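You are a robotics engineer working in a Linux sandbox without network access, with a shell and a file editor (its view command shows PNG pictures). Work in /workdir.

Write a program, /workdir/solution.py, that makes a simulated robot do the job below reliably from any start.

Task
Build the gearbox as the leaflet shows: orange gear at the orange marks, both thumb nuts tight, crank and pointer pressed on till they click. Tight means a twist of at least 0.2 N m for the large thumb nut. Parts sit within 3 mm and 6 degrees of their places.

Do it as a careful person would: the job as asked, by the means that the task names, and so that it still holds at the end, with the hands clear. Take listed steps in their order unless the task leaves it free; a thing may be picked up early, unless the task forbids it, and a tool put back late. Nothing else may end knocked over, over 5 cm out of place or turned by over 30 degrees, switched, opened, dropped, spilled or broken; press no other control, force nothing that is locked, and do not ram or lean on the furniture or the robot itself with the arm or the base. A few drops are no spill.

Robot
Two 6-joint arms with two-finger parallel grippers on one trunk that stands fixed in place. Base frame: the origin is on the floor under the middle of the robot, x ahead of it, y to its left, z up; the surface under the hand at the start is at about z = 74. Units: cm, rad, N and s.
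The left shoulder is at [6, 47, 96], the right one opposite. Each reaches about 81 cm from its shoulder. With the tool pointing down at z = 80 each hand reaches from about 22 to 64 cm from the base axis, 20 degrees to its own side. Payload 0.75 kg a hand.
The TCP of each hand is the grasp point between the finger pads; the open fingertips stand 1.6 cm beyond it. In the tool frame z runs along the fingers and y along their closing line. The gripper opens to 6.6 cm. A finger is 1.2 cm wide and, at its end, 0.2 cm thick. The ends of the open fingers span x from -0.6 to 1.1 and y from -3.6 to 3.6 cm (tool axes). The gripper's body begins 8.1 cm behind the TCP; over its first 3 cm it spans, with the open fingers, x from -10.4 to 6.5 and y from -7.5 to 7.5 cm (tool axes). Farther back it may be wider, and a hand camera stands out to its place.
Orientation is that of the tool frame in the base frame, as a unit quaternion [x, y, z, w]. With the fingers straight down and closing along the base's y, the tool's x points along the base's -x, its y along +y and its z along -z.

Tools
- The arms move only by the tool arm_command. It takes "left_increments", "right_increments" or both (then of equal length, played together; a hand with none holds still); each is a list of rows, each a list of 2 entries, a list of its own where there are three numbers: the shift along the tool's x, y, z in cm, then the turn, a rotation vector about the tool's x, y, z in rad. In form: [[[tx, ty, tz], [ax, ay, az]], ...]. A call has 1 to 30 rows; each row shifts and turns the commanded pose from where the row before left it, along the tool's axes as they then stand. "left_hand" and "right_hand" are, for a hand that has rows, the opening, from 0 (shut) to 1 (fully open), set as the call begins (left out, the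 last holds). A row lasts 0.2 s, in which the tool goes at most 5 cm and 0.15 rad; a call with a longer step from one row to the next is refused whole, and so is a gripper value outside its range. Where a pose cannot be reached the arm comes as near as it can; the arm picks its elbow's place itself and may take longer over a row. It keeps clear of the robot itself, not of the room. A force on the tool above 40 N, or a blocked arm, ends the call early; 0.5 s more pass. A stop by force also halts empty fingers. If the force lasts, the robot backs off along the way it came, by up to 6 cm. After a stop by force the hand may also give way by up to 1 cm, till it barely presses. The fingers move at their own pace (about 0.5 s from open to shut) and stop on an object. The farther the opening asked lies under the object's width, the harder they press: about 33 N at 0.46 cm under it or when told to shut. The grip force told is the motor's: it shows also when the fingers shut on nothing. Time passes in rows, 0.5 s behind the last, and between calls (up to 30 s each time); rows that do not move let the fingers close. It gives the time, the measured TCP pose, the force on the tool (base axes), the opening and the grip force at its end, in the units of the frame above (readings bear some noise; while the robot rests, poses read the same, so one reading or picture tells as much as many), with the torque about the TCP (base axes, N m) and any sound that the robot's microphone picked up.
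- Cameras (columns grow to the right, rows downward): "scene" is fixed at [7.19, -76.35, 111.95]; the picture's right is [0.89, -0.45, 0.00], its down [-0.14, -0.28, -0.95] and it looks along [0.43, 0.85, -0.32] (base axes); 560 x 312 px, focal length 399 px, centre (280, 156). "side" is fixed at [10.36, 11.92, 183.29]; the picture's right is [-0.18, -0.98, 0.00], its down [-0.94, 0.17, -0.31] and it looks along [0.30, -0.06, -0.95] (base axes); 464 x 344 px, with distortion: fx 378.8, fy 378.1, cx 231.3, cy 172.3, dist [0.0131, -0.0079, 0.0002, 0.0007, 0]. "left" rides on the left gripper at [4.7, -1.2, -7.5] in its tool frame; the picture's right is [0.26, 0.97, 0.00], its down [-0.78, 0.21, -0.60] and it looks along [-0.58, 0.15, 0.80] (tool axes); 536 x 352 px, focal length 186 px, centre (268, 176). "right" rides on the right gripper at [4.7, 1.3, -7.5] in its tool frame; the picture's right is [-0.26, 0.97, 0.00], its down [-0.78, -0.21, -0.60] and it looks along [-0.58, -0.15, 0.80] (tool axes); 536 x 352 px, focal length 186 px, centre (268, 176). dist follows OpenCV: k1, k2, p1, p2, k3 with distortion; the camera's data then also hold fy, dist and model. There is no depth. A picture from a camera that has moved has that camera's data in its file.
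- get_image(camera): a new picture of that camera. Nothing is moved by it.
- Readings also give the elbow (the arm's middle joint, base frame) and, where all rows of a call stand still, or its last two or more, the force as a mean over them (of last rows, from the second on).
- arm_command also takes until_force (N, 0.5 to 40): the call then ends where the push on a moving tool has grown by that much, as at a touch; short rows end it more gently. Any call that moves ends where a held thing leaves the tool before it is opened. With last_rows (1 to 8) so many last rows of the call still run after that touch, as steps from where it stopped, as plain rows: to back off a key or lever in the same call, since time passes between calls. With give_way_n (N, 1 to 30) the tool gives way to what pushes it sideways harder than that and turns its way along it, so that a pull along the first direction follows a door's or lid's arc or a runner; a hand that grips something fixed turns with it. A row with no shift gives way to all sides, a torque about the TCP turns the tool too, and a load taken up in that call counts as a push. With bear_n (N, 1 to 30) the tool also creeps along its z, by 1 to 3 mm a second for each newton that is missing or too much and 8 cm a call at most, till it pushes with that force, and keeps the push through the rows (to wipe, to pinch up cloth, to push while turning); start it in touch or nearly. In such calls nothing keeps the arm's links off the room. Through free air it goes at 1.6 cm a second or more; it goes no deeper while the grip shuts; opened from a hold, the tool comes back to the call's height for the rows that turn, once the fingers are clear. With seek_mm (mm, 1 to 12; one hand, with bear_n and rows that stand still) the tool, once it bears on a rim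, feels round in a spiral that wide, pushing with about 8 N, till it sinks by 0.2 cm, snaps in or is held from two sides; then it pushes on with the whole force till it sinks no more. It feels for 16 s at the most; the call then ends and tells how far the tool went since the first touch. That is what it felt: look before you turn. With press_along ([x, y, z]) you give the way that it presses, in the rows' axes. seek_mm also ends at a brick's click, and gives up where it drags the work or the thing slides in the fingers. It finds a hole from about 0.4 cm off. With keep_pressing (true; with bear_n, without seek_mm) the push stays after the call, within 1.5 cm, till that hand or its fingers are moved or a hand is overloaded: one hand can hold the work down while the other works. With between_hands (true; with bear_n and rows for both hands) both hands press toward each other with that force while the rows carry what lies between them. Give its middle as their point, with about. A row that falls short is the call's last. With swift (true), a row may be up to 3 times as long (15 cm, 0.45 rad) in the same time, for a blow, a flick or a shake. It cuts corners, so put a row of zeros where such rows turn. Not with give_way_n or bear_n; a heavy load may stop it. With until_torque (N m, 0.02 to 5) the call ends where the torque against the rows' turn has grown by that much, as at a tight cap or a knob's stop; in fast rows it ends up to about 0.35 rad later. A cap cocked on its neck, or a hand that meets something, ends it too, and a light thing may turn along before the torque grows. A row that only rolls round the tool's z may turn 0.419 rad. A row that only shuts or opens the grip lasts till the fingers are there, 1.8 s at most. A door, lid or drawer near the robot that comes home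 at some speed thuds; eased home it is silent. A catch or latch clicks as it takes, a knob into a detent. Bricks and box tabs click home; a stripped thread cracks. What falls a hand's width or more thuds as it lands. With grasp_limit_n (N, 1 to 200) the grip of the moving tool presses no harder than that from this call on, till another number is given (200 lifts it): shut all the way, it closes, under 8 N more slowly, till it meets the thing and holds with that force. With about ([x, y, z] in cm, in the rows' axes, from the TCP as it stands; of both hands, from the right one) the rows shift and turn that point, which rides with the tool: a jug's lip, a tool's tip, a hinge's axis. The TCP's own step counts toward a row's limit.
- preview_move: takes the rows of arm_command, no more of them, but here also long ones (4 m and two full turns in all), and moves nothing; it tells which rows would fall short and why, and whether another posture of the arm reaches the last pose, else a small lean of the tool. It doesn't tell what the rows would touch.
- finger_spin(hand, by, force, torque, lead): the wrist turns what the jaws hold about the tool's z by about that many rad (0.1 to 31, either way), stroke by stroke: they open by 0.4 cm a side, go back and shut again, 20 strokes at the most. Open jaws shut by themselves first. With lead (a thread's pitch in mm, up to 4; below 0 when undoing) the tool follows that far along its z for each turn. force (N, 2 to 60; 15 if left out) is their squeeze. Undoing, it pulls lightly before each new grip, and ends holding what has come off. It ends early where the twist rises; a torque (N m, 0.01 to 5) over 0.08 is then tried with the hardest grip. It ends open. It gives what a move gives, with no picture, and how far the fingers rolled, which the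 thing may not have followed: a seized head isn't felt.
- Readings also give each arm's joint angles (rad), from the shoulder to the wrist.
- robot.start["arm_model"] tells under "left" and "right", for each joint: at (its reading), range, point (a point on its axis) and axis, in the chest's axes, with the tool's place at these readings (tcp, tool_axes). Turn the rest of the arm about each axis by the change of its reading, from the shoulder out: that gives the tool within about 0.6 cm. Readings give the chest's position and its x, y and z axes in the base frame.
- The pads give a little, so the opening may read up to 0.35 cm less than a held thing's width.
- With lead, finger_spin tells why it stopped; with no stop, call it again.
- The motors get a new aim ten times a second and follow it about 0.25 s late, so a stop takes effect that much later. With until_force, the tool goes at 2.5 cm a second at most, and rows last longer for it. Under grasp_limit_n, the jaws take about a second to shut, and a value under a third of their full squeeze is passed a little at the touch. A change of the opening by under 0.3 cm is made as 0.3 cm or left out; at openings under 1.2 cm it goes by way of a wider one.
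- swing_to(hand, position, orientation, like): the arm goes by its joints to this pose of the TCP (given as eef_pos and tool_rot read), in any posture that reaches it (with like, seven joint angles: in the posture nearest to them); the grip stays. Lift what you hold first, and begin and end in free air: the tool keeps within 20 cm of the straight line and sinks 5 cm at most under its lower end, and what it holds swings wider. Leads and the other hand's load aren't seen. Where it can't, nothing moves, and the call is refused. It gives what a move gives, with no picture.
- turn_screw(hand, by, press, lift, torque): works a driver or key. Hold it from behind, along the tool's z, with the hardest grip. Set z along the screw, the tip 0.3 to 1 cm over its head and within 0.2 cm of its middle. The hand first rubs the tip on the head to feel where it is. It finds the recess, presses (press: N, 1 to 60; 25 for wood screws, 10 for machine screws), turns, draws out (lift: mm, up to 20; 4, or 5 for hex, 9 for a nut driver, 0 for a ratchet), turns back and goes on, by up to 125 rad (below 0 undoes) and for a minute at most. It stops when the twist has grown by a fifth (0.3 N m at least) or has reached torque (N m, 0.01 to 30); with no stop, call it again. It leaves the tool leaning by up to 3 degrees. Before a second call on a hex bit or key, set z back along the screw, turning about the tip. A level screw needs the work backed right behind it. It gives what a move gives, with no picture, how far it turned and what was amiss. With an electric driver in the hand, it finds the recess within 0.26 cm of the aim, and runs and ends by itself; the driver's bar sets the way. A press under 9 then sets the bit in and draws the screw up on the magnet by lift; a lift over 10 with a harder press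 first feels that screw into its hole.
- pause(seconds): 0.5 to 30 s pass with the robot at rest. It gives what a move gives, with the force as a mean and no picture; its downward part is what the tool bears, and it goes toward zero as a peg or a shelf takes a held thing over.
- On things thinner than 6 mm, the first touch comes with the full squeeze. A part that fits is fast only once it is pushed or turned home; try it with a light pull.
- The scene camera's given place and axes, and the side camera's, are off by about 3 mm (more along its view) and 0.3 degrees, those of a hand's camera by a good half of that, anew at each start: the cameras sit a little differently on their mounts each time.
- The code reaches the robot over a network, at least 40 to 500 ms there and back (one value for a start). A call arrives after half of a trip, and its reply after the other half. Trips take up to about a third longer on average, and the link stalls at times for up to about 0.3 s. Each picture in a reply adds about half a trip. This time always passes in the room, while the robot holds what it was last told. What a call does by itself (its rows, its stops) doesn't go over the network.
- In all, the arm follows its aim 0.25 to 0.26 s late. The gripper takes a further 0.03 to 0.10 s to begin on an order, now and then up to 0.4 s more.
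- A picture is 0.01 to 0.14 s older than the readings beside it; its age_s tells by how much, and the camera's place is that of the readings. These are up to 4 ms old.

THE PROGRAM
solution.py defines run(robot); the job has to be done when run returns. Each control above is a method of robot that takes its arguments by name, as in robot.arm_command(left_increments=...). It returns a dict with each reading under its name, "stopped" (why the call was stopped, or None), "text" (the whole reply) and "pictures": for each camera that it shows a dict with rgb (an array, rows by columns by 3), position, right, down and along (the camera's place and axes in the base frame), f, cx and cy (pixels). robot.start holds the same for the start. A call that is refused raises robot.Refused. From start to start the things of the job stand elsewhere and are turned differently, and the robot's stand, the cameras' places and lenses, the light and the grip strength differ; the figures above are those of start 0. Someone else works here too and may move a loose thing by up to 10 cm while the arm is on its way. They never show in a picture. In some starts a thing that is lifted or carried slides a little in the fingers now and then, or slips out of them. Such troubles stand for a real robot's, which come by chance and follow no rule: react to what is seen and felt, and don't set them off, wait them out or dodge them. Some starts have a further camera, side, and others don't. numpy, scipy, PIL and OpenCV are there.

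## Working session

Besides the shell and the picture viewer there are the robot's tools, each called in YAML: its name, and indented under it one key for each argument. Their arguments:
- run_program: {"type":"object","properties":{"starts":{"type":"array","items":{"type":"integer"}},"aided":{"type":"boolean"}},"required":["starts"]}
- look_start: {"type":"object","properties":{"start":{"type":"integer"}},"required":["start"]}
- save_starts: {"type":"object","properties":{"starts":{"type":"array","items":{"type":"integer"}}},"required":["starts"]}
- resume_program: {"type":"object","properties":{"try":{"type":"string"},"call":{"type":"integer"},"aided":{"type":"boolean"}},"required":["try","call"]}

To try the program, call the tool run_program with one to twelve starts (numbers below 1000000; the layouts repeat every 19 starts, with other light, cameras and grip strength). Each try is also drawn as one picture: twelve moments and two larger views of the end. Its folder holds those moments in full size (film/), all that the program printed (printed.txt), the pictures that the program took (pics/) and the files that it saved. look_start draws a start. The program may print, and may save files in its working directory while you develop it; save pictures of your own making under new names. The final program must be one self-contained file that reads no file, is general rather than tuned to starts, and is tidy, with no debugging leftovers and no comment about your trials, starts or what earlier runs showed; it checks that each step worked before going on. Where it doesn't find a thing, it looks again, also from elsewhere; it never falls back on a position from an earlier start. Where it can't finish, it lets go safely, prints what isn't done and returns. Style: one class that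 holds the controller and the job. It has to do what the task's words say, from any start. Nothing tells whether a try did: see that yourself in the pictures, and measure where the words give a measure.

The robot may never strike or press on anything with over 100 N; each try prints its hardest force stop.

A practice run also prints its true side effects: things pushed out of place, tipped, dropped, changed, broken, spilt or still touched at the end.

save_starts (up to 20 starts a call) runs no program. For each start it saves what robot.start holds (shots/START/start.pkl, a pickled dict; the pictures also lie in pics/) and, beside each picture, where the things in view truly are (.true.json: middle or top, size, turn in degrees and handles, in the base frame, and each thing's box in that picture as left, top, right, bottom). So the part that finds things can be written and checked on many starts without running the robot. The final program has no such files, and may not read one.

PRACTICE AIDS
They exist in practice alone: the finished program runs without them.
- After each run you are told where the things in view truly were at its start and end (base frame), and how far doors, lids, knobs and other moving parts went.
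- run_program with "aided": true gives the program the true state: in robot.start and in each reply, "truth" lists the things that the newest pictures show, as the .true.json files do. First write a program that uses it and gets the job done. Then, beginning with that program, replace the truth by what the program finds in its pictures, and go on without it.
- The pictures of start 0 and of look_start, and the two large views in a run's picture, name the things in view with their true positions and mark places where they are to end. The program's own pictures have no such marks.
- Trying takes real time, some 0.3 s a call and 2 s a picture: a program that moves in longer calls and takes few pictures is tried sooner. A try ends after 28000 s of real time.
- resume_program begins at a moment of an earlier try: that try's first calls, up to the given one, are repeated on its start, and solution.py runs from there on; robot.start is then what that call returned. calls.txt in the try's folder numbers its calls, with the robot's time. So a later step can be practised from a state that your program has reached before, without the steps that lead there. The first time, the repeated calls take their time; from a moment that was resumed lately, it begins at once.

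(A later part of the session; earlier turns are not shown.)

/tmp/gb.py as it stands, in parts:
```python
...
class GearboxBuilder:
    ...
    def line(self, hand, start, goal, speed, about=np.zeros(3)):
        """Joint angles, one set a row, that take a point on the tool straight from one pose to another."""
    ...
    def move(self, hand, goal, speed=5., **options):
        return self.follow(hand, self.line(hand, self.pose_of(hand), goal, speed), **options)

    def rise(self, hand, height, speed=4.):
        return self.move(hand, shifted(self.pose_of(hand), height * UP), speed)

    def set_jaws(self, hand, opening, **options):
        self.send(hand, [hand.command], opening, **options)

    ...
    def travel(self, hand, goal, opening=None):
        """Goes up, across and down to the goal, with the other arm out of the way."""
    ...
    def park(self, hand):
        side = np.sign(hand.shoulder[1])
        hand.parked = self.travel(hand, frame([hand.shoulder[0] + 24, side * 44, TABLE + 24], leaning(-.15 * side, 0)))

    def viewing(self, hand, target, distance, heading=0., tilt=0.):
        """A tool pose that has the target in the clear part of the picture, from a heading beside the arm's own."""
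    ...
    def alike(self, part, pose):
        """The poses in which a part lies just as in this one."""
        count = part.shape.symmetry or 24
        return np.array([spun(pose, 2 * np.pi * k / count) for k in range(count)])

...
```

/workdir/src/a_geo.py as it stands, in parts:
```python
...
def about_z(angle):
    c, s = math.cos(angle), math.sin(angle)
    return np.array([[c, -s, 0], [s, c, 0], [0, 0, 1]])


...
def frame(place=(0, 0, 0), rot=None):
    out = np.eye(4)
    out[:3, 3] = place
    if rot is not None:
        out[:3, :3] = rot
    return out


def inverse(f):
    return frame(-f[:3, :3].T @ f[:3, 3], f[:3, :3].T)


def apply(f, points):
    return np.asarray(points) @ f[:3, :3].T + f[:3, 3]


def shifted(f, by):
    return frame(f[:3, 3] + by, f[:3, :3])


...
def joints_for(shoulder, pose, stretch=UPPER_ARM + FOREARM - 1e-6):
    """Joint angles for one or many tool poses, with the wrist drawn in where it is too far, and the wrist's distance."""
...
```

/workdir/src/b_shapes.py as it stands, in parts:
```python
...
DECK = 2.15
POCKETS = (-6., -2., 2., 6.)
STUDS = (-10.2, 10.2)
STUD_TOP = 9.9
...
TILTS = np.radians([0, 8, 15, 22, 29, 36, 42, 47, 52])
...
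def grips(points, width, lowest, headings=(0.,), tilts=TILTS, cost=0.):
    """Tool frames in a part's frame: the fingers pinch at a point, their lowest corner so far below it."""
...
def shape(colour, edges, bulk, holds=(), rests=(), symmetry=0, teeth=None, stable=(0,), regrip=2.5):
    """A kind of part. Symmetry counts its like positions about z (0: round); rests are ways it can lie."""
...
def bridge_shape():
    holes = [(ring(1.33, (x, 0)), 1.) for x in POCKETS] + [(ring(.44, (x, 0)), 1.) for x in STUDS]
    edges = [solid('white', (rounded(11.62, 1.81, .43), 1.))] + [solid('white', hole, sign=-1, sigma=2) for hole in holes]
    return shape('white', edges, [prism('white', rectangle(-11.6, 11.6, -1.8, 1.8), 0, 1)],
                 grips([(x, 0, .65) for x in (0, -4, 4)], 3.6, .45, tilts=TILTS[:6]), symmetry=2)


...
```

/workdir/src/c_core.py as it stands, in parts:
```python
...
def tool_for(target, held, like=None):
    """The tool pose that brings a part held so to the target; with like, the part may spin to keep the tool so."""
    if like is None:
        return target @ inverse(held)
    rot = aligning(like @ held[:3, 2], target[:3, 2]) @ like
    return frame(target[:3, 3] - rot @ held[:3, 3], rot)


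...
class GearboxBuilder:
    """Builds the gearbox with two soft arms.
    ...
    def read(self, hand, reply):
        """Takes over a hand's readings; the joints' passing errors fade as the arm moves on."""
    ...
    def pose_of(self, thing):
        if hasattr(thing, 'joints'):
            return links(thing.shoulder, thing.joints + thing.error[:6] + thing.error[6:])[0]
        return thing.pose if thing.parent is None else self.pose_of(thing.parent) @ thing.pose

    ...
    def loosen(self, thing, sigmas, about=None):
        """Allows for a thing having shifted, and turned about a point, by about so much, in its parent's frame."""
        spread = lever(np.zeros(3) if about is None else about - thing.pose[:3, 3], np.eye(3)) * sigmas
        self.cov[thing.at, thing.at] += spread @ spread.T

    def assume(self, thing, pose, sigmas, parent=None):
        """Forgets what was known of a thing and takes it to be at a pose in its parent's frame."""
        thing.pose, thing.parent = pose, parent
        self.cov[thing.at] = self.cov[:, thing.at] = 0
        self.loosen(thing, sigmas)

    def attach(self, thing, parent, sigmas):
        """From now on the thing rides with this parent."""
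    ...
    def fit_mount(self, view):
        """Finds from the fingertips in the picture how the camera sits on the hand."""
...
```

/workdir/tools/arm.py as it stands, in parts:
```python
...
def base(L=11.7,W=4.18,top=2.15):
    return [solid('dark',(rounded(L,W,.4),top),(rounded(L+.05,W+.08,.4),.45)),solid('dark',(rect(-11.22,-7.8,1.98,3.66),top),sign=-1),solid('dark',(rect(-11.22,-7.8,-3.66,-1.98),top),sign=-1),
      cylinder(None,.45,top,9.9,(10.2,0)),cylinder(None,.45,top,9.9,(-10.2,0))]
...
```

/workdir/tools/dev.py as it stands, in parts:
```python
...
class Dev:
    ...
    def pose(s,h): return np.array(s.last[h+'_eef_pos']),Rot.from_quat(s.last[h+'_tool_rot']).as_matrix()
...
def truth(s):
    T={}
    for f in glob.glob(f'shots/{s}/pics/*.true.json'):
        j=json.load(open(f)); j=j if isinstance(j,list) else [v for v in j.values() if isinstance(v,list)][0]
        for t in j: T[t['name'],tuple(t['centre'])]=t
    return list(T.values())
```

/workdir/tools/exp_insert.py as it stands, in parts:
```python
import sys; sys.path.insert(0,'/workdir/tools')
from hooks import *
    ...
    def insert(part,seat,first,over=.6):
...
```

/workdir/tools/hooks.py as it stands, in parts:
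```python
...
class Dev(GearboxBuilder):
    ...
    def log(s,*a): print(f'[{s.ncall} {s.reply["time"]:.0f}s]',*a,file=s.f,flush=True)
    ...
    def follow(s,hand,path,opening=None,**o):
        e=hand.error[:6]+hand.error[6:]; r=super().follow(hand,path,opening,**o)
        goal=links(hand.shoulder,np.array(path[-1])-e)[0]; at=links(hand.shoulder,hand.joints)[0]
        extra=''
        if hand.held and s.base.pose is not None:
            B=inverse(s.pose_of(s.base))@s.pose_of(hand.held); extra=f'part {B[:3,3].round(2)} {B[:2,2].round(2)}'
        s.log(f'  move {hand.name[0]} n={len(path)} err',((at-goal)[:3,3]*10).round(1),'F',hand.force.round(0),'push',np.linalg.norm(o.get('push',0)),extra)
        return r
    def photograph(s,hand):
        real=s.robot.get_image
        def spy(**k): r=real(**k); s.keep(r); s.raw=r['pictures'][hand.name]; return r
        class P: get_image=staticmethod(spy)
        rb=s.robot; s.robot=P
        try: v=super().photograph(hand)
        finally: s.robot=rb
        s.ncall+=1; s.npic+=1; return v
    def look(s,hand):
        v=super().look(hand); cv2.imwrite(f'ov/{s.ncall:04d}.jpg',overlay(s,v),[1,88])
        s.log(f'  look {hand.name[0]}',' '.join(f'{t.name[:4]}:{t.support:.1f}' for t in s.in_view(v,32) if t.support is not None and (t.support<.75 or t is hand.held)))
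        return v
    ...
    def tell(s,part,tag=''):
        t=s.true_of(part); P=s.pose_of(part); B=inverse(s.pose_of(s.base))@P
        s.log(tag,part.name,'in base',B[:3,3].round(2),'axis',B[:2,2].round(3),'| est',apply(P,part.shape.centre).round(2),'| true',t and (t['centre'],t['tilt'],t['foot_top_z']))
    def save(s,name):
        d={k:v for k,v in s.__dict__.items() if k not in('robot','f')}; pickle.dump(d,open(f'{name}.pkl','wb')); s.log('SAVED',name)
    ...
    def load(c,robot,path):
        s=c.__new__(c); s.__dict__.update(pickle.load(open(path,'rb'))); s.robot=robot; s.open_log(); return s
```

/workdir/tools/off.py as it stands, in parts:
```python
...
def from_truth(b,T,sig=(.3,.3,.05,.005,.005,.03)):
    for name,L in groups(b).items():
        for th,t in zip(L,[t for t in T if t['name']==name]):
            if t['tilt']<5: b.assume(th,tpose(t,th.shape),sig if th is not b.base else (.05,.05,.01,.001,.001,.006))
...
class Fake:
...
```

run_program:
  starts: [19,20,21,22,23,24,25,26,27,28]
  aided: true

```text
start 19: the program ran to its end; ended at 44 s after 25 calls; force stops 0; side effects: none; picture: runs/009_start19/film.png
truly, at the start (base frame, cm): gearbox base middle [43.4, 4.3, 79.0], turned -82.0 degrees; orange gear shaft middle [53.8, 17.0, 78.6], turned -172.0 degrees; blue gear shaft middle [28.2, 33.2, 77.8], turned 149.0 degrees; yellow gear shaft middle [67.5, 39.3, 77.8], turned -1.0 degrees; green gear shaft middle [47.7, 30.5, 77.4], turned -33.0 degrees; red-sealed bearing middle [45.3, -13.8, 75.3], turned -94.0 degrees; red-sealed bearing middle [44.9, -18.8, 75.3], turned -94.0 degrees; red-sealed bearing middle [44.6, -23.7, 75.3], turned -94.0 degrees; red-sealed bearing middle [44.2, -28.7, 75.3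], turned -94.0 degrees; red-sealed bearing middle [39.1, -13.3, 75.3], turned -94.0 degrees; red-sealed bearing middle [38.8, -18.3, 75.3], turned -94.0 degrees; red-sealed bearing middle [38.4, -23.3, 75.3], turned -94.0 degrees; red-sealed bearing middle [38.1, -28.3, 75.3], turned -94.0 degrees; bearing bridge middle [50.9, -24.2, 75.8], turned -94.0 degrees; pillar sleeve middle [24.8, 46.7, 76.5], turned 6.0 degrees; pillar sleeve middle [48.1, 36.1, 76.9], turned 104.0 degrees
truly, at the end (base frame, cm): gearbox base middle [43.4, 4.3, 79.0], turned -82.0 degrees; orange gear shaft middle [53.8, 17.0, 78.6], turned -172.0 degrees; blue gear shaft middle [28.2, 33.2, 77.8], turned 149.0 degrees; yellow gear shaft middle [67.5, 39.3, 77.8], turned -1.0 degrees; green gear shaft middle [47.7, 30.5, 77.4], turned -33.0 degrees; red-sealed bearing middle [45.3, -13.8, 75.3], turned -94.0 degrees; red-sealed bearing middle [44.9, -18.8, 75.3], turned -94.0 degrees; red-sealed bearing middle [44.6, -23.7, 75.3], turned -94.0 degrees; red-sealed bearing middle [44.2, -28.7, 75.3], turned -94.0 degrees; red-sealed bearing middle [39.1, -13.3, 75.3], turned -94.0 degrees; red-sealed bearing middle [38.8, -18.3, 75.3], turned -94.0 degrees; red-sealed bearing middle [38.4, -23.3, 75.3], turned -94.0 degrees; red-sealed bearing middle [38.1, -28.3, 75.3], turned -94.0 degrees; bearing bridge middle [50.9, -24.2, 75.8], turned -94.0 degrees; pillar sleeve middle [24.8, 46.7, 76.5], turned 6.0 degrees; pillar sleeve middle [48.1, 36.1, 76.9], turned 104.0 degrees

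start 20: the program ran to its end; ended at 42 s after 25 calls; force stops 0; side effects: none; picture: runs/009_start20/film.png
truly, at the start (base frame, cm): gearbox base middle [46.0, 6.3, 79.0], turned -82.0 degrees; orange gear shaft middle [61.0, 43.3, 78.6], turned -111.0 degrees; blue gear shaft middle [39.5, 27.3, 78.2], turned -11.0 degrees; yellow gear shaft middle [39.3, 46.4, 77.8], turned 96.0 degrees; green gear shaft middle [63.9, 34.1, 78.6], turned 0.0 degrees; red-sealed bearing middle [44.5, -14.3, 75.3], turned -85.0 degrees; red-sealed bearing middle [44.9, -19.3, 75.3], turned -85.0 degrees; red-sealed bearing middle [45.3, -24.3, 75.3], turned -85.0 degrees; red-sealed bearing middle [45.7, -29.3, 75.3], turned -85.0 degrees; red-sealed bearing middle [38.3, -14.8, 75.3], turned -85.0 degrees; red-sealed bearing middle [38.7, -19.8, 75.3], turned -85.0 degrees; red-sealed bearing middle [39.1, -24.8, 75.3], turned -85.0 degrees; red-sealed bearing middle [39.5, -29.8, 75.3], turned -85.0 degrees; bearing bridge middle [51.6, -23.8, 75.8], turned -85.0 degrees; pillar sleeve middle [28.8, 25.2, 76.5], turned 21.0 degrees; pillar sleeve middle [35.3, 9.0, 76.5], turned 74.0 degrees
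truly, at the end (base frame, cm): gearbox base middle [46.0, 6.3, 79.0], turned -82.0 degrees; orange gear shaft middle [61.0, 43.3, 78.6], turned -111.0 degrees; blue gear shaft middle [39.5, 27.3, 78.2], turned -11.0 degrees; yellow gear shaft middle [39.3, 46.4, 77.8], turned 96.0 degrees; green gear shaft middle [63.9, 34.1, 78.6], turned 0.0 degrees; red-sealed bearing middle [44.5, -14.3, 75.3], turned -85.0 degrees; red-sealed bearing middle [44.9, -19.3, 75.3], turned -85.0 degrees; red-sealed bearing middle [45.3, -24.3, 75.3], turned -85.0 degrees; red-sealed bearing middle [45.7, -29.3, 75.3], turned -85.0 degrees; red-sealed bearing middle [38.3, -14.8, 75.3], turned -85.0 degrees; red-sealed bearing middle [38.7, -19.8, 75.3], turned -85.0 degrees; red-sealed bearing middle [39.1, -24.8, 75.3], turned -85.0 degrees; red-sealed bearing middle [39.5, -29.8, 75.3], turned -85.0 degrees; bearing bridge middle [51.6, -23.8, 75.8], turned -85.0 degrees; pillar sleeve middle [28.8, 25.2, 76.5], turned 21.0 degrees; pillar sleeve middle [35.3, 9.0, 76.5], turned 74.0 degrees

start 21: the program ran to its end; ended at 46 s after 25 calls; force stops 0; side effects: none; picture: runs/009_start21/film.png
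truly, at the start (base frame, cm): gearbox base middle [48.1, -0.3, 79.0], turned -86.0 degrees; orange gear shaft middle [42.7, 35.1, 79.0], turned -158.0 degrees; blue gear shaft middle [49.1, 17.7, 78.2], turned -76.0 degrees; yellow gear shaft middle [30.9, 25.4, 77.8], turned -157.0 degrees; green gear shaft middle [65.0, 30.5, 78.6], turned 58.0 degrees; red-sealed bearing middle [49.5, -18.7, 75.3], turned -86.0 degrees; red-sealed bearing middle [49.9, -23.7, 75.3], turned -86.0 degrees; red-sealed bearing middle [50.2, -28.7, 75.3], turned -86.0 degrees; red-sealed bearing middle [50.6, -33.7, 75.3], turned -86.0 degrees; red-sealed bearing middle [43.4, -19.1, 75.3], turned -86.0 degrees; red-sealed bearing middle [43.7, -24.1, 75.3], turned -86.0 degrees; red-sealed bearing middle [44.0, -29.1, 75.3], turned -86.0 degrees; red-sealed bearing middle [44.4, -34.1, 75.3], turned -86.0 degrees; bearing bridge middle [56.5, -28.3, 75.8], turned -86.0 degrees; pillar sleeve middle [56.1, 9.8, 76.5], turned -129.0 degrees; pillar sleeve middle [49.5, 35.0, 76.9], turned 76.0 degrees
truly, at the end (base frame, cm): gearbox base middle [48.1, -0.3, 79.0], turned -86.0 degrees; orange gear shaft middle [42.7, 35.1, 79.0], turned -158.0 degrees; blue gear shaft middle [49.1, 17.7, 78.2], turned -76.0 degrees; yellow gear shaft middle [30.9, 25.4, 77.8], turned -157.0 degrees; green gear shaft middle [65.0, 30.5, 78.6], turned 58.0 degrees; red-sealed bearing middle [49.5, -18.7, 75.3], turned -86.0 degrees; red-sealed bearing middle [49.9, -23.7, 75.3], turned -86.0 degrees; red-sealed bearing middle [50.2, -28.7, 75.3], turned -86.0 degrees; red-sealed bearing middle [50.6, -33.7, 75.3], turned -86.0 degrees; red-sealed bearing middle [43.4, -19.1, 75.3], turned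 -86.0 degrees; red-sealed bearing middle [43.7, -24.1, 75.3], turned -86.0 degrees; red-sealed bearing middle [44.0, -29.1, 75.3], turned -86.0 degrees; red-sealed bearing middle [44.4, -34.1, 75.3], turned -86.0 degrees; bearing bridge middle [56.5, -28.3, 75.8], turned -86.0 degrees; pillar sleeve middle [56.1, 9.8, 76.5], turned -129.0 degrees; pillar sleeve middle [49.5, 35.0, 76.9], turned 76.0 degrees

start 22: the program ran to its end; ended at 43 s after 25 calls; force stops 0; side effects: none; picture: runs/009_start22/film.png
truly, at the start (base frame, cm): gearbox base middle [48.7, 4.9, 79.0], turned -109.0 degrees; orange gear shaft middle [37.9, 38.6, 78.6], turned 120.0 degrees; blue gear shaft middle [62.2, 35.9, 77.8], turned -36.0 degrees; yellow gear shaft middle [33.1, 26.2, 77.8], turned -35.0 degrees; green gear shaft middle [54.3, 54.9, 78.6], turned 179.0 degrees; red-sealed bearing middle [50.0, -13.5, 75.3], turned -90.0 degrees; red-sealed bearing middle [50.0, -18.5, 75.3], turned -90.0 degrees; red-sealed bearing middle [50.0, -23.5, 75.3], turned -90.0 degrees; red-sealed bearing middle [49.9, -28.5, 75.3], turned -90.0 degrees; red-sealed bearing middle [43.8, -13.5, 75.3], turned -90.0 degrees; red-sealed bearing middle [43.8, -18.5, 75.3], turned -90.0 degrees; red-sealed bearing middle [43.8, -23.5, 75.3], turned -90.0 degrees; red-sealed bearing middle [43.7, -28.5, 75.3], turned -90.0 degrees; bearing bridge middle [56.3, -23.6, 75.8], turned -90.0 degrees; pillar sleeve middle [46.3, 42.6, 76.9], turned 174.0 degrees; pillar sleeve middle [50.5, 43.1, 76.9], turned 75.0 degrees
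truly, at the end (base frame, cm): gearbox base middle [48.7, 4.9, 79.0], turned -109.0 degrees; orange gear shaft middle [37.9, 38.6, 78.6], turned 120.0 degrees; blue gear shaft middle [62.2, 35.9, 77.8], turned -36.0 degrees; yellow gear shaft middle [33.1, 26.2, 77.8], turned -35.0 degrees; green gear shaft middle [54.3, 54.9, 78.6], turned 179.0 degrees; red-sealed bearing middle [50.0, -13.5, 75.3], turned -90.0 degrees; red-sealed bearing middle [50.0, -18.5, 75.3], turned -90.0 degrees; red-sealed bearing middle [50.0, -23.5, 75.3], turned -90.0 degrees; red-sealed bearing middle [49.9, -28.5, 75.3], turned -90.0 degrees; red-sealed bearing middle [43.8, -13.5, 75.3], turned -90.0 degrees; red-sealed bearing middle [43.8, -18.5, 75.3], turned -90.0 degrees; red-sealed bearing middle [43.8, -23.5, 75.3], turned -90.0 degrees; red-sealed bearing middle [43.7, -28.5, 75.3], turned -90.0 degrees; bearing bridge middle [56.3, -23.6, 75.8], turned -90.0 degrees; pillar sleeve middle [46.3, 42.6, 76.9], turned 174.0 degrees; pillar sleeve middle [50.5, 43.1, 76.9], turned 75.0 degrees

start 23: the program ran to its end; ended at 43 s after 25 calls; force stops 0; side effects: none; picture: runs/009_start23/film.png
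truly, at the start (base frame, cm): gearbox base middle [45.6, 6.7, 79.0], turned -89.0 degrees; orange gear shaft middle [54.7, 8.9, 78.6], turned 99.0 degrees; blue gear shaft middle [33.3, 10.1, 77.8], turned -148.0 degrees; yellow gear shaft middle [57.3, 40.8, 78.2], turned 178.0 degrees; green gear shaft middle [41.1, 56.2, 78.6], turned -128.0 degrees; red-sealed bearing middle [47.0, -12.6, 75.3], turned -94.0 degrees; red-sealed bearing middle [46.6, -17.6, 75.3], turned -94.0 degrees; red-sealed bearing middle [46.2, -22.5, 75.3], turned -94.0 degrees; red-sealed bearing middle [45.9, -27.5, 75.3], turned -94.0 degrees; red-sealed bearing middle [40.8, -12.1, 75.3], turned -94.0 degrees; red-sealed bearing middle [40.4, -17.1, 75.3], turned -94.0 degrees; red-sealed bearing middle [40.1, -22.1, 75.3], turned -94.0 degrees; red-sealed bearing middle [39.7, -27.1, 75.3], turned -94.0 degrees; bearing bridge middle [52.5, -23.0, 75.8], turned -94.0 degrees; pillar sleeve middle [28.5, 28.8, 76.5], turned 40.0 degrees; pillar sleeve middle [61.4, 33.6, 76.5], turned 51.0 degrees
truly, at the end (base frame, cm): gearbox base middle [45.6, 6.7, 79.0], turned -89.0 degrees; orange gear shaft middle [54.7, 8.9, 78.6], turned 99.0 degrees; blue gear shaft middle [33.3, 10.1, 77.8], turned -148.0 degrees; yellow gear shaft middle [57.3, 40.8, 78.2], turned 178.0 degrees; green gear shaft middle [41.1, 56.2, 78.6], turned -128.0 degrees; red-sealed bearing middle [47.0, -12.6, 75.3], turned -94.0 degrees; red-sealed bearing middle [46.6, -17.6, 75.3], turned -94.0 degrees; red-sealed bearing middle [46.2, -22.5, 75.3], turned -94.0 degrees; red-sealed bearing middle [45.9, -27.5, 75.3], turned -94.0 degrees; red-sealed bearing middle [40.8, -12.1, 75.3], turned -94.0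 degrees; red-sealed bearing middle [40.4, -17.1, 75.3], turned -94.0 degrees; red-sealed bearing middle [40.1, -22.1, 75.3], turned -94.0 degrees; red-sealed bearing middle [39.7, -27.1, 75.3], turned -94.0 degrees; bearing bridge middle [52.5, -23.0, 75.8], turned -94.0 degrees; pillar sleeve middle [28.5, 28.8, 76.5], turned 40.0 degrees; pillar sleeve middle [61.4, 33.6, 76.5], turned 51.0 degrees

start 24: the program ran to its end; ended at 42 s after 25 calls; force stops 0; side effects: none; picture: runs/009_start24/film.png
truly, at the start (base frame, cm): gearbox base middle [46.2, 1.4, 79.0], turned -91.0 degrees; orange gear shaft middle [56.0, 33.6, 79.0], turned 0.0 degrees; blue gear shaft middle [35.6, 18.0, 77.8], turned 173.0 degrees; yellow gear shaft middle [36.1, 9.6, 77.8], turned 166.0 degrees; green gear shaft middle [36.1, 37.8, 78.6], turned -24.0 degrees; red-sealed bearing middle [50.6, -18.5, 75.3], turned -93.0 degrees; red-sealed bearing middle [50.3, -23.5, 75.3], turned -93.0 degrees; red-sealed bearing middle [50.0, -28.5, 75.3], turned -93.0 degrees; red-sealed bearing middle [49.7, -33.5, 75.3], turned -93.0 degrees; red-sealed bearing middle [44.4, -18.2, 75.3], turned -93.0 degrees; red-sealed bearing middle [44.1, -23.2, 75.3], turned -93.0 degrees; red-sealed bearing middle [43.8, -28.1, 75.3], turned -93.0 degrees; red-sealed bearing middle [43.5, -33.1, 75.3], turned -93.0 degrees; bearing bridge middle [56.3, -28.9, 75.8], turned -93.0 degrees; pillar sleeve middle [64.0, 31.5, 76.5], turned -28.0 degrees; pillar sleeve middle [34.8, -6.4, 76.5], turned 58.0 degrees
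truly, at the end (base frame, cm): gearbox base middle [46.2, 1.4, 79.0], turned -91.0 degrees; orange gear shaft middle [56.0, 33.6, 79.0], turned 0.0 degrees; blue gear shaft middle [35.6, 18.0, 77.8], turned 173.0 degrees; yellow gear shaft middle [36.1, 9.6, 77.8], turned 166.0 degrees; green gear shaft middle [36.1, 37.8, 78.6], turned -24.0 degrees; red-sealed bearing middle [50.6, -18.5, 75.3], turned -93.0 degrees; red-sealed bearing middle [50.3, -23.5, 75.3], turned -93.0 degrees; red-sealed bearing middle [50.0, -28.5, 75.3], turned -93.0 degrees; red-sealed bearing middle [49.7, -33.5, 75.3], turned -93.0 degrees; red-sealed bearing middle [44.4, -18.2, 75.3], turned -93.0 degrees; red-sealed bearing middle [44.1, -23.2, 75.3], turned -93.0 degrees; red-sealed bearing middle [43.8, -28.1, 75.3], turned -93.0 degrees; red-sealed bearing middle [43.5, -33.1, 75.3], turned -93.0 degrees; bearing bridge middle [56.3, -28.9, 75.8], turned -93.0 degrees; pillar sleeve middle [64.0, 31.5, 76.5], turned -28.0 degrees; pillar sleeve middle [34.8, -6.4, 76.5], turned 58.0 degrees

start 25: the program ran to its end; ended at 56 s after 25 calls; force stops 0; side effects: none; picture: runs/009_start25/film.png
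truly, at the start (base frame, cm): gearbox base middle [53.3, 15.2, 79.0], turned -88.0 degrees; orange gear shaft middle [60.3, 54.3, 79.0], turned 146.0 degrees; blue gear shaft middle [61.0, 39.0, 78.2], turned 172.0 degrees; yellow gear shaft middle [41.3, 61.4, 77.8], turned 2.0 degrees; green gear shaft middle [42.1, 26.5, 78.6], turned 54.0 degrees; red-sealed bearing middle [55.0, -3.2, 75.3], turned -89.0 degrees; red-sealed bearing middle [55.1, -8.2, 75.3], turned -89.0 degrees; red-sealed bearing middle [55.2, -13.2, 75.3], turned -89.0 degrees; red-sealed bearing middle [55.3, -18.2, 75.3], turned -89.0 degrees; red-sealed bearing middle [48.8, -3.3, 75.3], turned -89.0 degrees; red-sealed bearing middle [48.9, -8.3, 75.3], turned -89.0 degrees; red-sealed bearing middle [49.0, -13.3, 75.3], turned -89.0 degrees; red-sealed bearing middle [49.1, -18.3, 75.3], turned -89.0 degrees; bearing bridge middle [61.5, -13.1, 75.8], turned -89.0 degrees; pillar sleeve middle [33.5, 31.3, 76.5], turned -36.0 degrees; pillar sleeve middle [53.1, 65.2, 76.5], turned -28.0 degrees
truly, at the end (base frame, cm): gearbox base middle [53.3, 15.2, 79.0], turned -88.0 degrees; orange gear shaft middle [60.3, 54.3, 79.0], turned 146.0 degrees; blue gear shaft middle [61.0, 39.0, 78.2], turned 172.0 degrees; yellow gear shaft middle [41.3, 61.4, 77.8], turned 2.0 degrees; green gear shaft middle [42.1, 26.5, 78.6], turned 54.0 degrees; red-sealed bearing middle [55.0, -3.2, 75.3], turned -89.0 degrees; red-sealed bearing middle [55.1, -8.2, 75.3], turned -89.0 degrees; red-sealed bearing middle [55.2, -13.2, 75.3], turned -89.0 degrees; red-sealed bearing middle [55.3, -18.2, 75.3], turned -89.0 degrees; red-sealed bearing middle [48.8, -3.3, 75.3], turned -89.0 degrees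; red-sealed bearing middle [48.9, -8.3, 75.3], turned -89.0 degrees; red-sealed bearing middle [49.0, -13.3, 75.3], turned -89.0 degrees; red-sealed bearing middle [49.1, -18.3, 75.3], turned -89.0 degrees; bearing bridge middle [61.5, -13.1, 75.8], turned -89.0 degrees; pillar sleeve middle [33.5, 31.3, 76.5], turned -36.0 degrees; pillar sleeve middle [53.1, 65.2, 76.5], turned -28.0 degrees

start 26: the program ran to its end; ended at 44 s after 25 calls; force stops 0; side effects: none; picture: runs/009_start26/film.png
truly, at the start (base frame, cm): gearbox base middle [50.3, 0.4, 79.0], turned -68.0 degrees; orange gear shaft middle [67.2, 41.7, 78.6], turned -104.0 degrees; blue gear shaft middle [32.6, 1.5, 77.8], turned 67.0 degrees; yellow gear shaft middle [56.4, 22.1, 78.2], turned 27.0 degrees; green gear shaft middle [31.2, 31.1, 78.6], turned -41.0 degrees; red-sealed bearing middle [48.5, -18.5, 75.3], turned -87.0 degrees; red-sealed bearing middle [48.8, -23.5, 75.3], turned -87.0 degrees; red-sealed bearing middle [49.1, -28.5, 75.3], turned -87.0 degrees; red-sealed bearing middle [49.4, -33.5, 75.3], turned -87.0 degrees; red-sealed bearing middle [42.3, -18.9, 75.3], turned -87.0 degrees; red-sealed bearing middle [42.6, -23.9, 75.3], turned -87.0 degrees; red-sealed bearing middle [42.9, -28.9, 75.3], turned -87.0 degrees; red-sealed bearing middle [43.2, -33.9, 75.3], turned -87.0 degrees; bearing bridge middle [55.4, -28.1, 75.8], turned -87.0 degrees; pillar sleeve middle [66.8, 24.2, 76.5], turned -118.0 degrees; pillar sleeve middle [37.3, 8.8, 76.5], turned -8.0 degrees
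truly, at the end (base frame, cm): gearbox base middle [50.3, 0.4, 79.0], turned -68.0 degrees; orange gear shaft middle [67.2, 41.7, 78.6], turned -104.0 degrees; blue gear shaft middle [32.6, 1.5, 77.8], turned 67.0 degrees; yellow gear shaft middle [56.4, 22.1, 78.2], turned 27.0 degrees; green gear shaft middle [31.2, 31.1, 78.6], turned -41.0 degrees; red-sealed bearing middle [48.5, -18.5, 75.3], turned -87.0 degrees; red-sealed bearing middle [48.8, -23.5, 75.3], turned -87.0 degrees; red-sealed bearing middle [49.1, -28.5, 75.3], turned -87.0 degrees; red-sealed bearing middle [49.4, -33.5, 75.3], turned -87.0 degrees; red-sealed bearing middle [42.3, -18.9, 75.3], turned -87.0 degrees; red-sealed bearing middle [42.6, -23.9, 75.3], turned -87.0 degrees; red-sealed bearing middle [42.9, -28.9, 75.3], turned -87.0 degrees; red-sealed bearing middle [43.2, -33.9, 75.3], turned -87.0 degrees; bearing bridge middle [55.4, -28.1, 75.8], turned -87.0 degrees; pillar sleeve middle [66.8, 24.2, 76.5], turned -118.0 degrees; pillar sleeve middle [37.3, 8.8, 76.5], turned -8.0 degrees

start 27: the program ran to its end; ended at 42 s after 25 calls; force stops 0; side effects: none; picture: runs/009_start27/film.png
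truly, at the start (base frame, cm): gearbox base middle [49.8, -1.1, 79.0], turned -81.0 degrees; orange gear shaft middle [32.1, 22.3, 78.6], turned 34.0 degrees; blue gear shaft middle [36.8, 6.2, 77.8], turned 50.0 degrees; yellow gear shaft middle [64.9, 35.6, 77.8], turned 116.0 degrees; green gear shaft middle [57.5, 23.1, 79.0], turned 108.0 degrees; red-sealed bearing middle [50.3, -18.4, 75.3], turned -89.0 degrees; red-sealed bearing middle [50.4, -23.4, 75.3], turned -89.0 degrees; red-sealed bearing middle [50.4, -28.4, 75.3], turned -89.0 degrees; red-sealed bearing middle [50.5, -33.4, 75.3], turned -89.0 degrees; red-sealed bearing middle [44.1, -18.5, 75.3], turned -89.0 degrees; red-sealed bearing middle [44.2, -23.5, 75.3], turned -89.0 degrees; red-sealed bearing middle [44.2, -28.5, 75.3], turned -89.0 degrees; red-sealed bearing middle [44.3, -33.5, 75.3], turned -89.0 degrees; bearing bridge middle [56.7, -28.3, 75.8], turned -89.0 degrees; pillar sleeve middle [40.0, 27.5, 76.9], turned 57.0 degrees; pillar sleeve middle [31.6, 37.2, 76.5], turned 85.0 degrees
truly, at the end (base frame, cm): gearbox base middle [49.8, -1.1, 79.0], turned -81.0 degrees; orange gear shaft middle [32.1, 22.3, 78.6], turned 34.0 degrees; blue gear shaft middle [36.8, 6.2, 77.8], turned 50.0 degrees; yellow gear shaft middle [64.9, 35.6, 77.8], turned 116.0 degrees; green gear shaft middle [57.5, 23.1, 79.0], turned 108.0 degrees; red-sealed bearing middle [50.3, -18.4, 75.3], turned -89.0 degrees; red-sealed bearing middle [50.4, -23.4, 75.3], turned -89.0 degrees; red-sealed bearing middle [50.4, -28.4, 75.3], turned -89.0 degrees; red-sealed bearing middle [50.5, -33.4, 75.3], turned -89.0 degrees; red-sealed bearing middle [44.1, -18.5, 75.3], turned -89.0 degrees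; red-sealed bearing middle [44.2, -23.5, 75.3], turned -89.0 degrees; red-sealed bearing middle [44.2, -28.5, 75.3], turned -89.0 degrees; red-sealed bearing middle [44.3, -33.5, 75.3], turned -89.0 degrees; bearing bridge middle [56.7, -28.3, 75.8], turned -89.0 degrees; pillar sleeve middle [40.0, 27.5, 76.9], turned 57.0 degrees; pillar sleeve middle [31.6, 37.2, 76.5], turned 85.0 degrees

start 28: the program ran to its end; ended at 42 s after 25 calls; force stops 0; side effects: none; picture: runs/009_start28/film.png
truly, at the start (base frame, cm): gearbox base middle [45.4, -6.2, 79.0], turned -87.0 degrees; orange gear shaft middle [55.5, 16.7, 79.0], turned -62.0 degrees; blue gear shaft middle [34.4, -2.0, 77.8], turned 96.0 degrees; yellow gear shaft middle [33.2, 23.2, 77.8], turned -67.0 degrees; green gear shaft middle [42.8, 40.7, 78.6], turned -139.0 degrees; red-sealed bearing middle [49.6, -23.3, 75.3], turned -92.0 degrees; red-sealed bearing middle [49.4, -28.3, 75.3], turned -92.0 degrees; red-sealed bearing middle [49.3, -33.2, 75.3], turned -92.0 degrees; red-sealed bearing middle [49.2, -38.2, 75.3], turned -92.0 degrees; red-sealed bearing middle [43.4, -23.1, 75.3], turned -92.0 degrees; red-sealed bearing middle [43.2, -28.1, 75.3], turned -92.0 degrees; red-sealed bearing middle [43.1, -33.1, 75.3], turned -92.0 degrees; red-sealed bearing middle [43.0, -38.1, 75.3], turned -92.0 degrees; bearing bridge middle [55.6, -33.4, 75.8], turned -92.0 degrees; pillar sleeve middle [51.2, 28.1, 76.9], turned -70.0 degrees; pillar sleeve middle [51.6, 42.2, 76.5], turned -120.0 degrees
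truly, at the end (base frame, cm): gearbox base middle [45.4, -6.2, 79.0], turned -87.0 degrees; orange gear shaft middle [55.5, 16.7, 79.0], turned -62.0 degrees; blue gear shaft middle [34.4, -2.0, 77.8], turned 96.0 degrees; yellow gear shaft middle [33.2, 23.2, 77.8], turned -67.0 degrees; green gear shaft middle [42.8, 40.7, 78.6], turned -139.0 degrees; red-sealed bearing middle [49.6, -23.3, 75.3], turned -92.0 degrees; red-sealed bearing middle [49.4, -28.3, 75.3], turned -92.0 degrees; red-sealed bearing middle [49.3, -33.2, 75.3], turned -92.0 degrees; red-sealed bearing middle [49.2, -38.2, 75.3], turned -92.0 degrees; red-sealed bearing middle [43.4, -23.1, 75.3], turned -92.0 degrees; red-sealed bearing middle [43.2, -28.1, 75.3], turned -92.0 degrees; red-sealed bearing middle [43.1, -33.1, 75.3], turned -92.0 degrees; red-sealed bearing middle [43.0, -38.1, 75.3], turned -92.0 degrees; bearing bridge middle [55.6, -33.4, 75.8], turned -92.0 degrees; pillar sleeve middle [51.2, 28.1, 76.9], turned -70.0 degrees; pillar sleeve middle [51.6, 42.2, 76.5], turned -120.0 degrees
```

```bash
cat /workdir/runs/009_start19/log.txt
```

```text
[2 5s]   move l n=19 err [ 0.6 -1.4  1.2] F [ 2. -1.  1.] push 0.0 
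[5 10s]   move r n=12 err [-0.9 -0.4 -0.1] F [2. 1. 1.] push 0.0 
[7 12s]   move l n=8 err [ 0.9 -1.1  0.3] F [-2.  0. -1.] push 0.0 
[9 15s]   move l n=11 err [ 1.7  0.6 -0.8] F [-4. -0. -1.] push 0.0 
[11 19s]   move l n=17 err [-1.3 -1.7 -0. ] F [-4.  3. -1.] push 0.0 
[13 22s]   move l n=10 err [-1.7 -1.1  2.3] F [ 3. -3. -1.] push 0.0 
[15 27s]   move l n=20 err [ 1.  -0.2  0.3] F [ 2. -1.  1.] push 0.0 
[16 30s]   move r n=10 err [0.5 1.1 1. ] F [-3. -1. -0.] push 0.0 
[18 32s]   move r n=8 err [-1.5 -0.1  0.6] F [-3. -1. -0.] push 0.0 
[20 35s]   move r n=12 err [-0.9  2.2  1. ] F [-4. -4. -1.] push 0.0 
[22 38s]   move r n=10 err [ 1.1  3.5 -0.6] F [-1. -2. -0.] push 0.0 
[24 43s]   move r n=22 err [2.3 0.5 1.1] F [2. 1. 1.] push 0.0 
```

```bash
cd /workdir && cat > src/g_hand.py <<'E'

    # ------------------------------------------------------------ handling

    def may_slide(self, hand, amount=1.):
        """Allows for the held part having slid and swivelled between the fingertips."""
        self.loosen(hand.held, amount * np.array([.06, .02, .06, .008, .035, .015]), FINGERTIP - .5 * UP)

    def steer(self, hand, goal, point, tolerance, tries=4, looks=True):
        """Moves until a point that rides on the tool is within a tolerance (x, y, z) of where goal() has it."""
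        for _ in range(tries):
            self.move(hand, goal(), 4., free=True)
            if looks:
                self.look(hand)
            if np.linalg.norm((apply(goal(), point) - apply(self.pose_of(hand), point)) / tolerance) < 1:
                return True
        return False

    def grasp_pose(self, part, plan):
        like = plan.take[:3, :3] if part.shape.symmetry == 0 else None
        poses = [tool_for(pose, inverse(plan.grip.frame), like) for pose in self.alike(part, self.pose_of(part))[:2]]
        return max(poses[:max(1, part.shape.symmetry)], key=lambda pose: np.trace(pose[:3, :3].T @ plan.take[:3, :3]))

    def take(self, part, plan):
        hand = plan.hand
        above = lambda height: lambda: shifted(self.grasp_pose(part, plan), height * UP)
        self.travel(hand, above(4)(), plan.grip.width + 1.1)
        self.look(hand)
        self.steer(hand, above(1.3), FINGERTIP, [.25, .25, .5])
        self.steer(hand, above(0), FINGERTIP, [.13, .13, .09], looks=False)
        self.look(hand)
        if np.linalg.norm((above(0)() - self.pose_of(hand))[:3, 3] / [.17, .17, .12]) > 1:
            self.steer(hand, above(0), FINGERTIP, [.13, .13, .09], looks=False)
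        self.set_jaws(hand, 0)
        hand.held = part
        self.attach(part, hand, [.04, .12, .04, .015, .02, .02])
        self.rise(hand, 2.5, 3.)
        self.may_slide(hand)
        self.look(hand)

    def carrying_pose(self, hand, target, like):
        return tool_for(target, hand.held.pose, like if hand.held.shape.symmetry == 0 else None)

    def height_over(self, part, target):
        return (self.pose_of(part) - target)[2, 3]

    def hover(self, plan, target, height, tolerance=.08, tries=4):
        hand = plan.hand
        goal = lambda: self.carrying_pose(hand, shifted(target(), height * UP), plan.put[:3, :3])
        return self.steer(hand, goal, hand.held.pose[:3, 3], [tolerance, tolerance, .2], tries)

    def lower(self, plan, target, height, stride=.45, pushes=(0, 1.5, 3), twist=0.):
        """Lowers the held part to a height over the target, pushing a little where it sticks. False if it stays stuck."""
        hand, stalls = plan.hand, 0
        for _ in range(16):
            gap = self.height_over(hand.held, target())
            if gap < height + .06 or stalls == len(pushes):
                break
            step = min(gap - height + .06, stride)
            like = about_z(twist * (stalls > 0) * (-1) ** stalls) @ plan.put[:3, :3]
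            self.move(hand, self.carrying_pose(hand, shifted(target(), (gap - step) * UP), like), max(1.5, 2 * stride),
                      push=-pushes[stalls] * UP)
            stalls = stalls + 1 if gap - self.height_over(hand.held, target()) < .45 * step else 0
        return self.height_over(hand.held, target()) < height + .06

    def let_go(self, hand, parent, sigmas, about=None):
        part = hand.held
        self.set_jaws(hand, hand.opening + .9)
        hand.held = None
        self.attach(part, parent, np.zeros(6))
        self.loosen(part, sigmas, about)

    def press(self, hand, like, point, spread, force):
        """Presses straight down on a point with both fingertips, one on each side of it."""
        corner = FINGERTIP + [.49 * np.clip(-8 * like[2, 0], -1, 1), 0, 0]
        above = lambda height: lambda: frame(point() + height * UP - like @ corner, like)
        self.move(hand, above(.6)(), 4., opening=spread, free=True)
        self.steer(hand, above(.25), corner, [.12, .12, .2], looks=False)
        self.move(hand, above(-.1)(), 1.5)
        self.follow(hand, self.line(hand, self.pose_of(hand), above(-.15)(), 1.)[-1:] * 4, push=-force * UP)
        level = apply(self.pose_of(hand), corner)[2]
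        self.follow(hand, [joints_for(hand.shoulder, self.pose_of(hand))[0]] * 2, push=-force / 4 * UP)
        self.rise(hand, 2.)
        return level
E
cat > solution.py <<'E'
import sys; sys.path.insert(0,'/workdir/tools')
from hooks import *
def run(robot):
    b=Dev(robot); T=list(robot.start['truth']); from_truth(b,T); L,R=b.hands
    for h in b.hands: b.park(h); b.fit_mount(b.photograph(h))
    for h in (L,R):
        for dh in (0,.7*np.sign(h.shoulder[1])): b.travel(h,b.viewing(h,b.pose_of(b.base)[:3,3],20.,dh,0)); b.look(h)
    seat=lambda x,z: (lambda: b.pose_of(b.base)@frame([x,0,z]))
    def fetch(part,target,first):
        plan=b.plan(part,b.alike(part,shifted(target(),.2*UP)))
        if plan is None: b.log('NO PLAN',part.name); return
        h=plan.hand; b.log('PLAN',part.name,h.name,'cost',round(plan.cost,2),'tilt',np.degrees(plan.grip.tilt).round())
        b.take(part,plan); b.log('in hand',(plan.grip.frame@part.pose)[:3,3],(plan.grip.frame@part.pose)[:2,2],h.opening)
        if part is b.bridge:
            turn_=inverse(target())@plan.target; plan.to=lambda: target()@frame(rot=turn_[:3,:3])
        else: plan.to=target
        b.travel(h,b.carrying_pose(h,shifted(plan.to(),(first+1.5)*UP),plan.put[:3,:3])); b.may_slide(h); b.look(h)
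        b.hover(plan,plan.to,first+.35); b.tell(part,'ABOVE')
        return plan
    free=list(b.bearings)
    def bearing(x,z,upper=None):
        part=min(free,key=lambda t:np.linalg.norm((t.pose if t.pose is not None else frame())[:2,3]-[30,0])); free[:]=[t for t in free if t is not part]
        target=seat(x,z)
        if upper:
            top=upper.shape.points[:,2].max(); over=lambda: frame(np.r_[apply(b.pose_of(upper),[0,0,top])[:2],target()[2,3]])
            first=1+top-z; plan=fetch(part,over,first)
            if not plan: return
            b.log('THREAD',b.lower(plan,over,first-.35)); b.may_slide(plan.hand); b.loosen(upper,[.02,.02,.02,.01,.01,.05]); b.look(plan.hand)
        else: plan=fetch(part,target,.45)
        if not plan: return
        h=plan.hand; b.log('LOWER',b.lower(plan,target,.18)); b.may_slide(h); b.look(h); b.tell(part,'DOWN')
        b.let_go(h,b.base,[.08,.08,.15,.08,.08,0]); b.rise(h,1.2); b.look(h); b.tell(part,'LEFT')
        lv=b.press(h,plan.put[:3,:3],lambda: apply(target(),[0,0,.8]),1.6,12.); b.loosen(part,[.04,.04,.1,.08,.08,0]); b.look(h); b.tell(part,f'PRESSED {lv-target()[2,3]:.2f}')
        if upper: b.tell(upper)
    for x in POCKETS: bearing(x,1.7)
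    b.save('bearings')
    for x,g in zip(POCKETS,b.gears):
        plan=fetch(g,seat(x,1.),1.55)
        if not plan: continue
        h=plan.hand; b.log('ENTER',b.lower(plan,plan.to,1.1)); b.may_slide(h); b.look(h); b.tell(g,'ENTER')
        b.log('LOWER',b.lower(plan,plan.to,.1,twist=.12)); b.may_slide(h); b.look(h); b.tell(g,'DOWN')
        b.let_go(h,b.base,[.05,.05,.2,.03,.03,.1]); b.rise(h,2.5); b.look(h); b.tell(g,'LEFT')
    b.save('gears')
    for x,g in zip(STUDS,b.sleeves):
        plan=fetch(g,seat(x,DECK),STUD_TOP-DECK)
        if not plan: continue
        h=plan.hand; b.log('ENTER',b.lower(plan,plan.to,STUD_TOP-DECK-.8)); b.log('LOWER',b.lower(plan,plan.to,.1,2.))
        b.let_go(h,b.base,np.zeros(6)); b.assume(g,frame([x,0,DECK]),[.03,.03,.01,.003,.003,0],b.base); b.rise(h,4); b.look(h); b.tell(g,'LEFT')
    for g in b.gears: b.tell(g)
    b.save('sleeves')
    g=b.bridge; plan=fetch(g,seat(0,7.15),3.2)
    if plan:
        h=plan.hand
        for z in (2.9,2.3,1.3,.1):
            b.log('LOWER',z,b.lower(plan,plan.to,z)); b.may_slide(h)
            for t in b.gears: b.loosen(t,[.02,.02,.02,.01,.01,.05])
            b.look(h); b.tell(g,'DOWN')
        b.let_go(h,b.base,[.05,.05,.2,.02,.02,.01]); b.rise(h,4); b.look(h); b.tell(g,'LEFT')
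        for t in b.gears: b.tell(t)
        b.save('bridge')
        for x,t in zip(POCKETS,b.gears): bearing(x,7.7,t)
        b.save('upper')
    for h in b.hands: b.park(h)
    print('real',time.time()-b.t0)
E
python - <<'E'
s=open('/workdir/src/b_shapes.py').read()
s=s.replace("grips([(x, 0, .65) for x in (0, -4, 4)], 3.6, .45, tilts=TILTS[:6]), symmetry=2)","grips([(0, 0, .65)], 3.6, .5, tilts=TILTS[:7]) + grips([(-4, 0, .65), (4, 0, .65)], 3.6, .5, tilts=TILTS[:6], cost=3),\n                 symmetry=2)")
open('/workdir/src/b_shapes.py','w').write(s)
import sys; sys.path.insert(0,'/workdir/tools')
from hooks import *
for s in range(19):
    st=pickle.load(open(f'/workdir/shots/{s}/start.pkl','rb')); b=GearboxBuilder(Fake(st)); from_truth(b,dev.truth(s)); o=[]; t=time.time()
    for part,x,z in [(b.bearings[4],-6,1.7),(b.bearings[4],6,7.7),*[(g,x,1) for g,x in zip(b.gears,POCKETS)],*[(g,x,DECK) for g,x in zip(b.sleeves,STUDS)],(b.bridge,0,7.15)]:
        p=None if part.pose is None else b.plan(part,b.alike(part,b.base.pose@frame([x,0,z+.2])))
        o.append(f'{p.hand.name[0]}{np.degrees(p.grip.tilt):2.0f}/{p.cost:3.1f}' if p else '   -   ')
    print(s,b.base.pose[:2,3],' '.join(o),round(time.time()-t,1))
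E
```

```text
0 [43.4  4.3] l36/4.0 r 8/0.4 l 8/0.1 l 0/0.0 l15/0.6    -    l22/2.0 l22/1.8 r22/2.2 0.1
1 [46.   6.3] l36/5.4 r15/1.0 l 0/0.0 l 0/0.0    -    l15/0.8 l 0/0.0 r22/0.9 r36/5.6 0.1
2 [48.1 -0.3] r29/3.4 r 8/0.2 l 8/0.2 l15/0.6 l22/1.7 l29/2.5 l15/0.8 l42/4.5 r22/2.0 0.1
3 [48.7  4.9] r47/7.9 r15/0.6 l 8/0.1 l 8/0.3 l15/0.6 l22/1.0 l 8/0.2 l22/1.6 r29/2.7 0.1
4 [45.6  6.7] l29/4.1 r15/0.7 l15/0.6 l 0/0.0 l 8/0.1 l15/0.6 l 0/0.1 l22/1.0 r36/4.9 0.1
5 [46.2  1.4] r29/3.3 r 8/0.2 l 8/0.1 l 8/0.3 l15/0.8 l22/2.0 l15/0.9 r 0/0.0 r22/1.7 0.1
6 [53.3 15.2] l29/3.0 l29/1.7 l 0/0.0 l 0/0.1 l 8/0.1 l15/0.5 l 0/0.0 l22/1.1    -    0.1
7 [50.3  0.3] r29/3.8 r15/1.0 l15/0.5 l15/0.9 l29/1.8 l36/3.8 l22/1.2 r22/1.6    -    0.1
8 [49.8 -1.1] r36/4.0 r15/0.5 l15/0.5 l22/1.0 l29/1.7 l36/3.4 l 8/0.1 l47/6.0 r29/3.0 0.1
9 [45.4 -6.2] r22/2.0 r 8/0.1 l15/0.5 r 8/0.1 l29/2.8 l42/4.4 l 8/0.1    -    r 8/0.5 0.1
10 [44.8 14.1] l22/2.5 l22/1.2 l 0/0.0 l22/1.0 l 0/0.0 l 0/0.1 l 0/0.0 l 8/0.2    -    0.2
11 [53.9  9.4] l42/5.2 r29/2.8 l 8/0.3 l15/0.4 l15/0.7 l22/1.2 l 8/0.1 r22/1.5    -    0.1
12 [52.  5.]    -    r22/1.4 l22/1.0 l22/1.3 l22/0.9 l29/2.2 l 0/0.1 l36/3.4 r36/6.9 0.1
13 [43.8 -5.6] r22/2.1 r 0/0.0 l15/0.4 l22/1.5 l29/2.1 l36/3.9 l 0/0.1 r42/4.3 r 0/0.4 0.1
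14 [44.6  3.6] r36/4.0 r 8/0.3 l 0/0.0 l 8/0.1 l 8/0.6 l22/1.2 l 0/0.0 l29/2.0 r22/2.1 0.1
15 [49.   3.7] l42/5.1 r15/0.6 l15/0.7 l15/0.4 l15/0.8 l22/1.4 l 0/0.0 l29/2.9 r29/3.2 0.1
16 [47.2 10.9] l29/3.2 r29/2.0 l 0/0.0 l 0/0.0 l15/0.5 l 8/0.3 l 0/0.0 l15/0.7 r36/7.3 0.1
17 [49.   4.5] l42/6.1 r15/0.7 l 8/0.1 l 8/0.3 l15/0.6 r15/0.8 l 0/0.0 l29/2.5 r29/3.4 0.1
18 [49.  1.] r36/4.3 r15/0.5 l 8/0.3 l15/1.0 l22/1.1 l29/2.6 l 0/0.1 l36/3.8 r29/2.6 0.1
```

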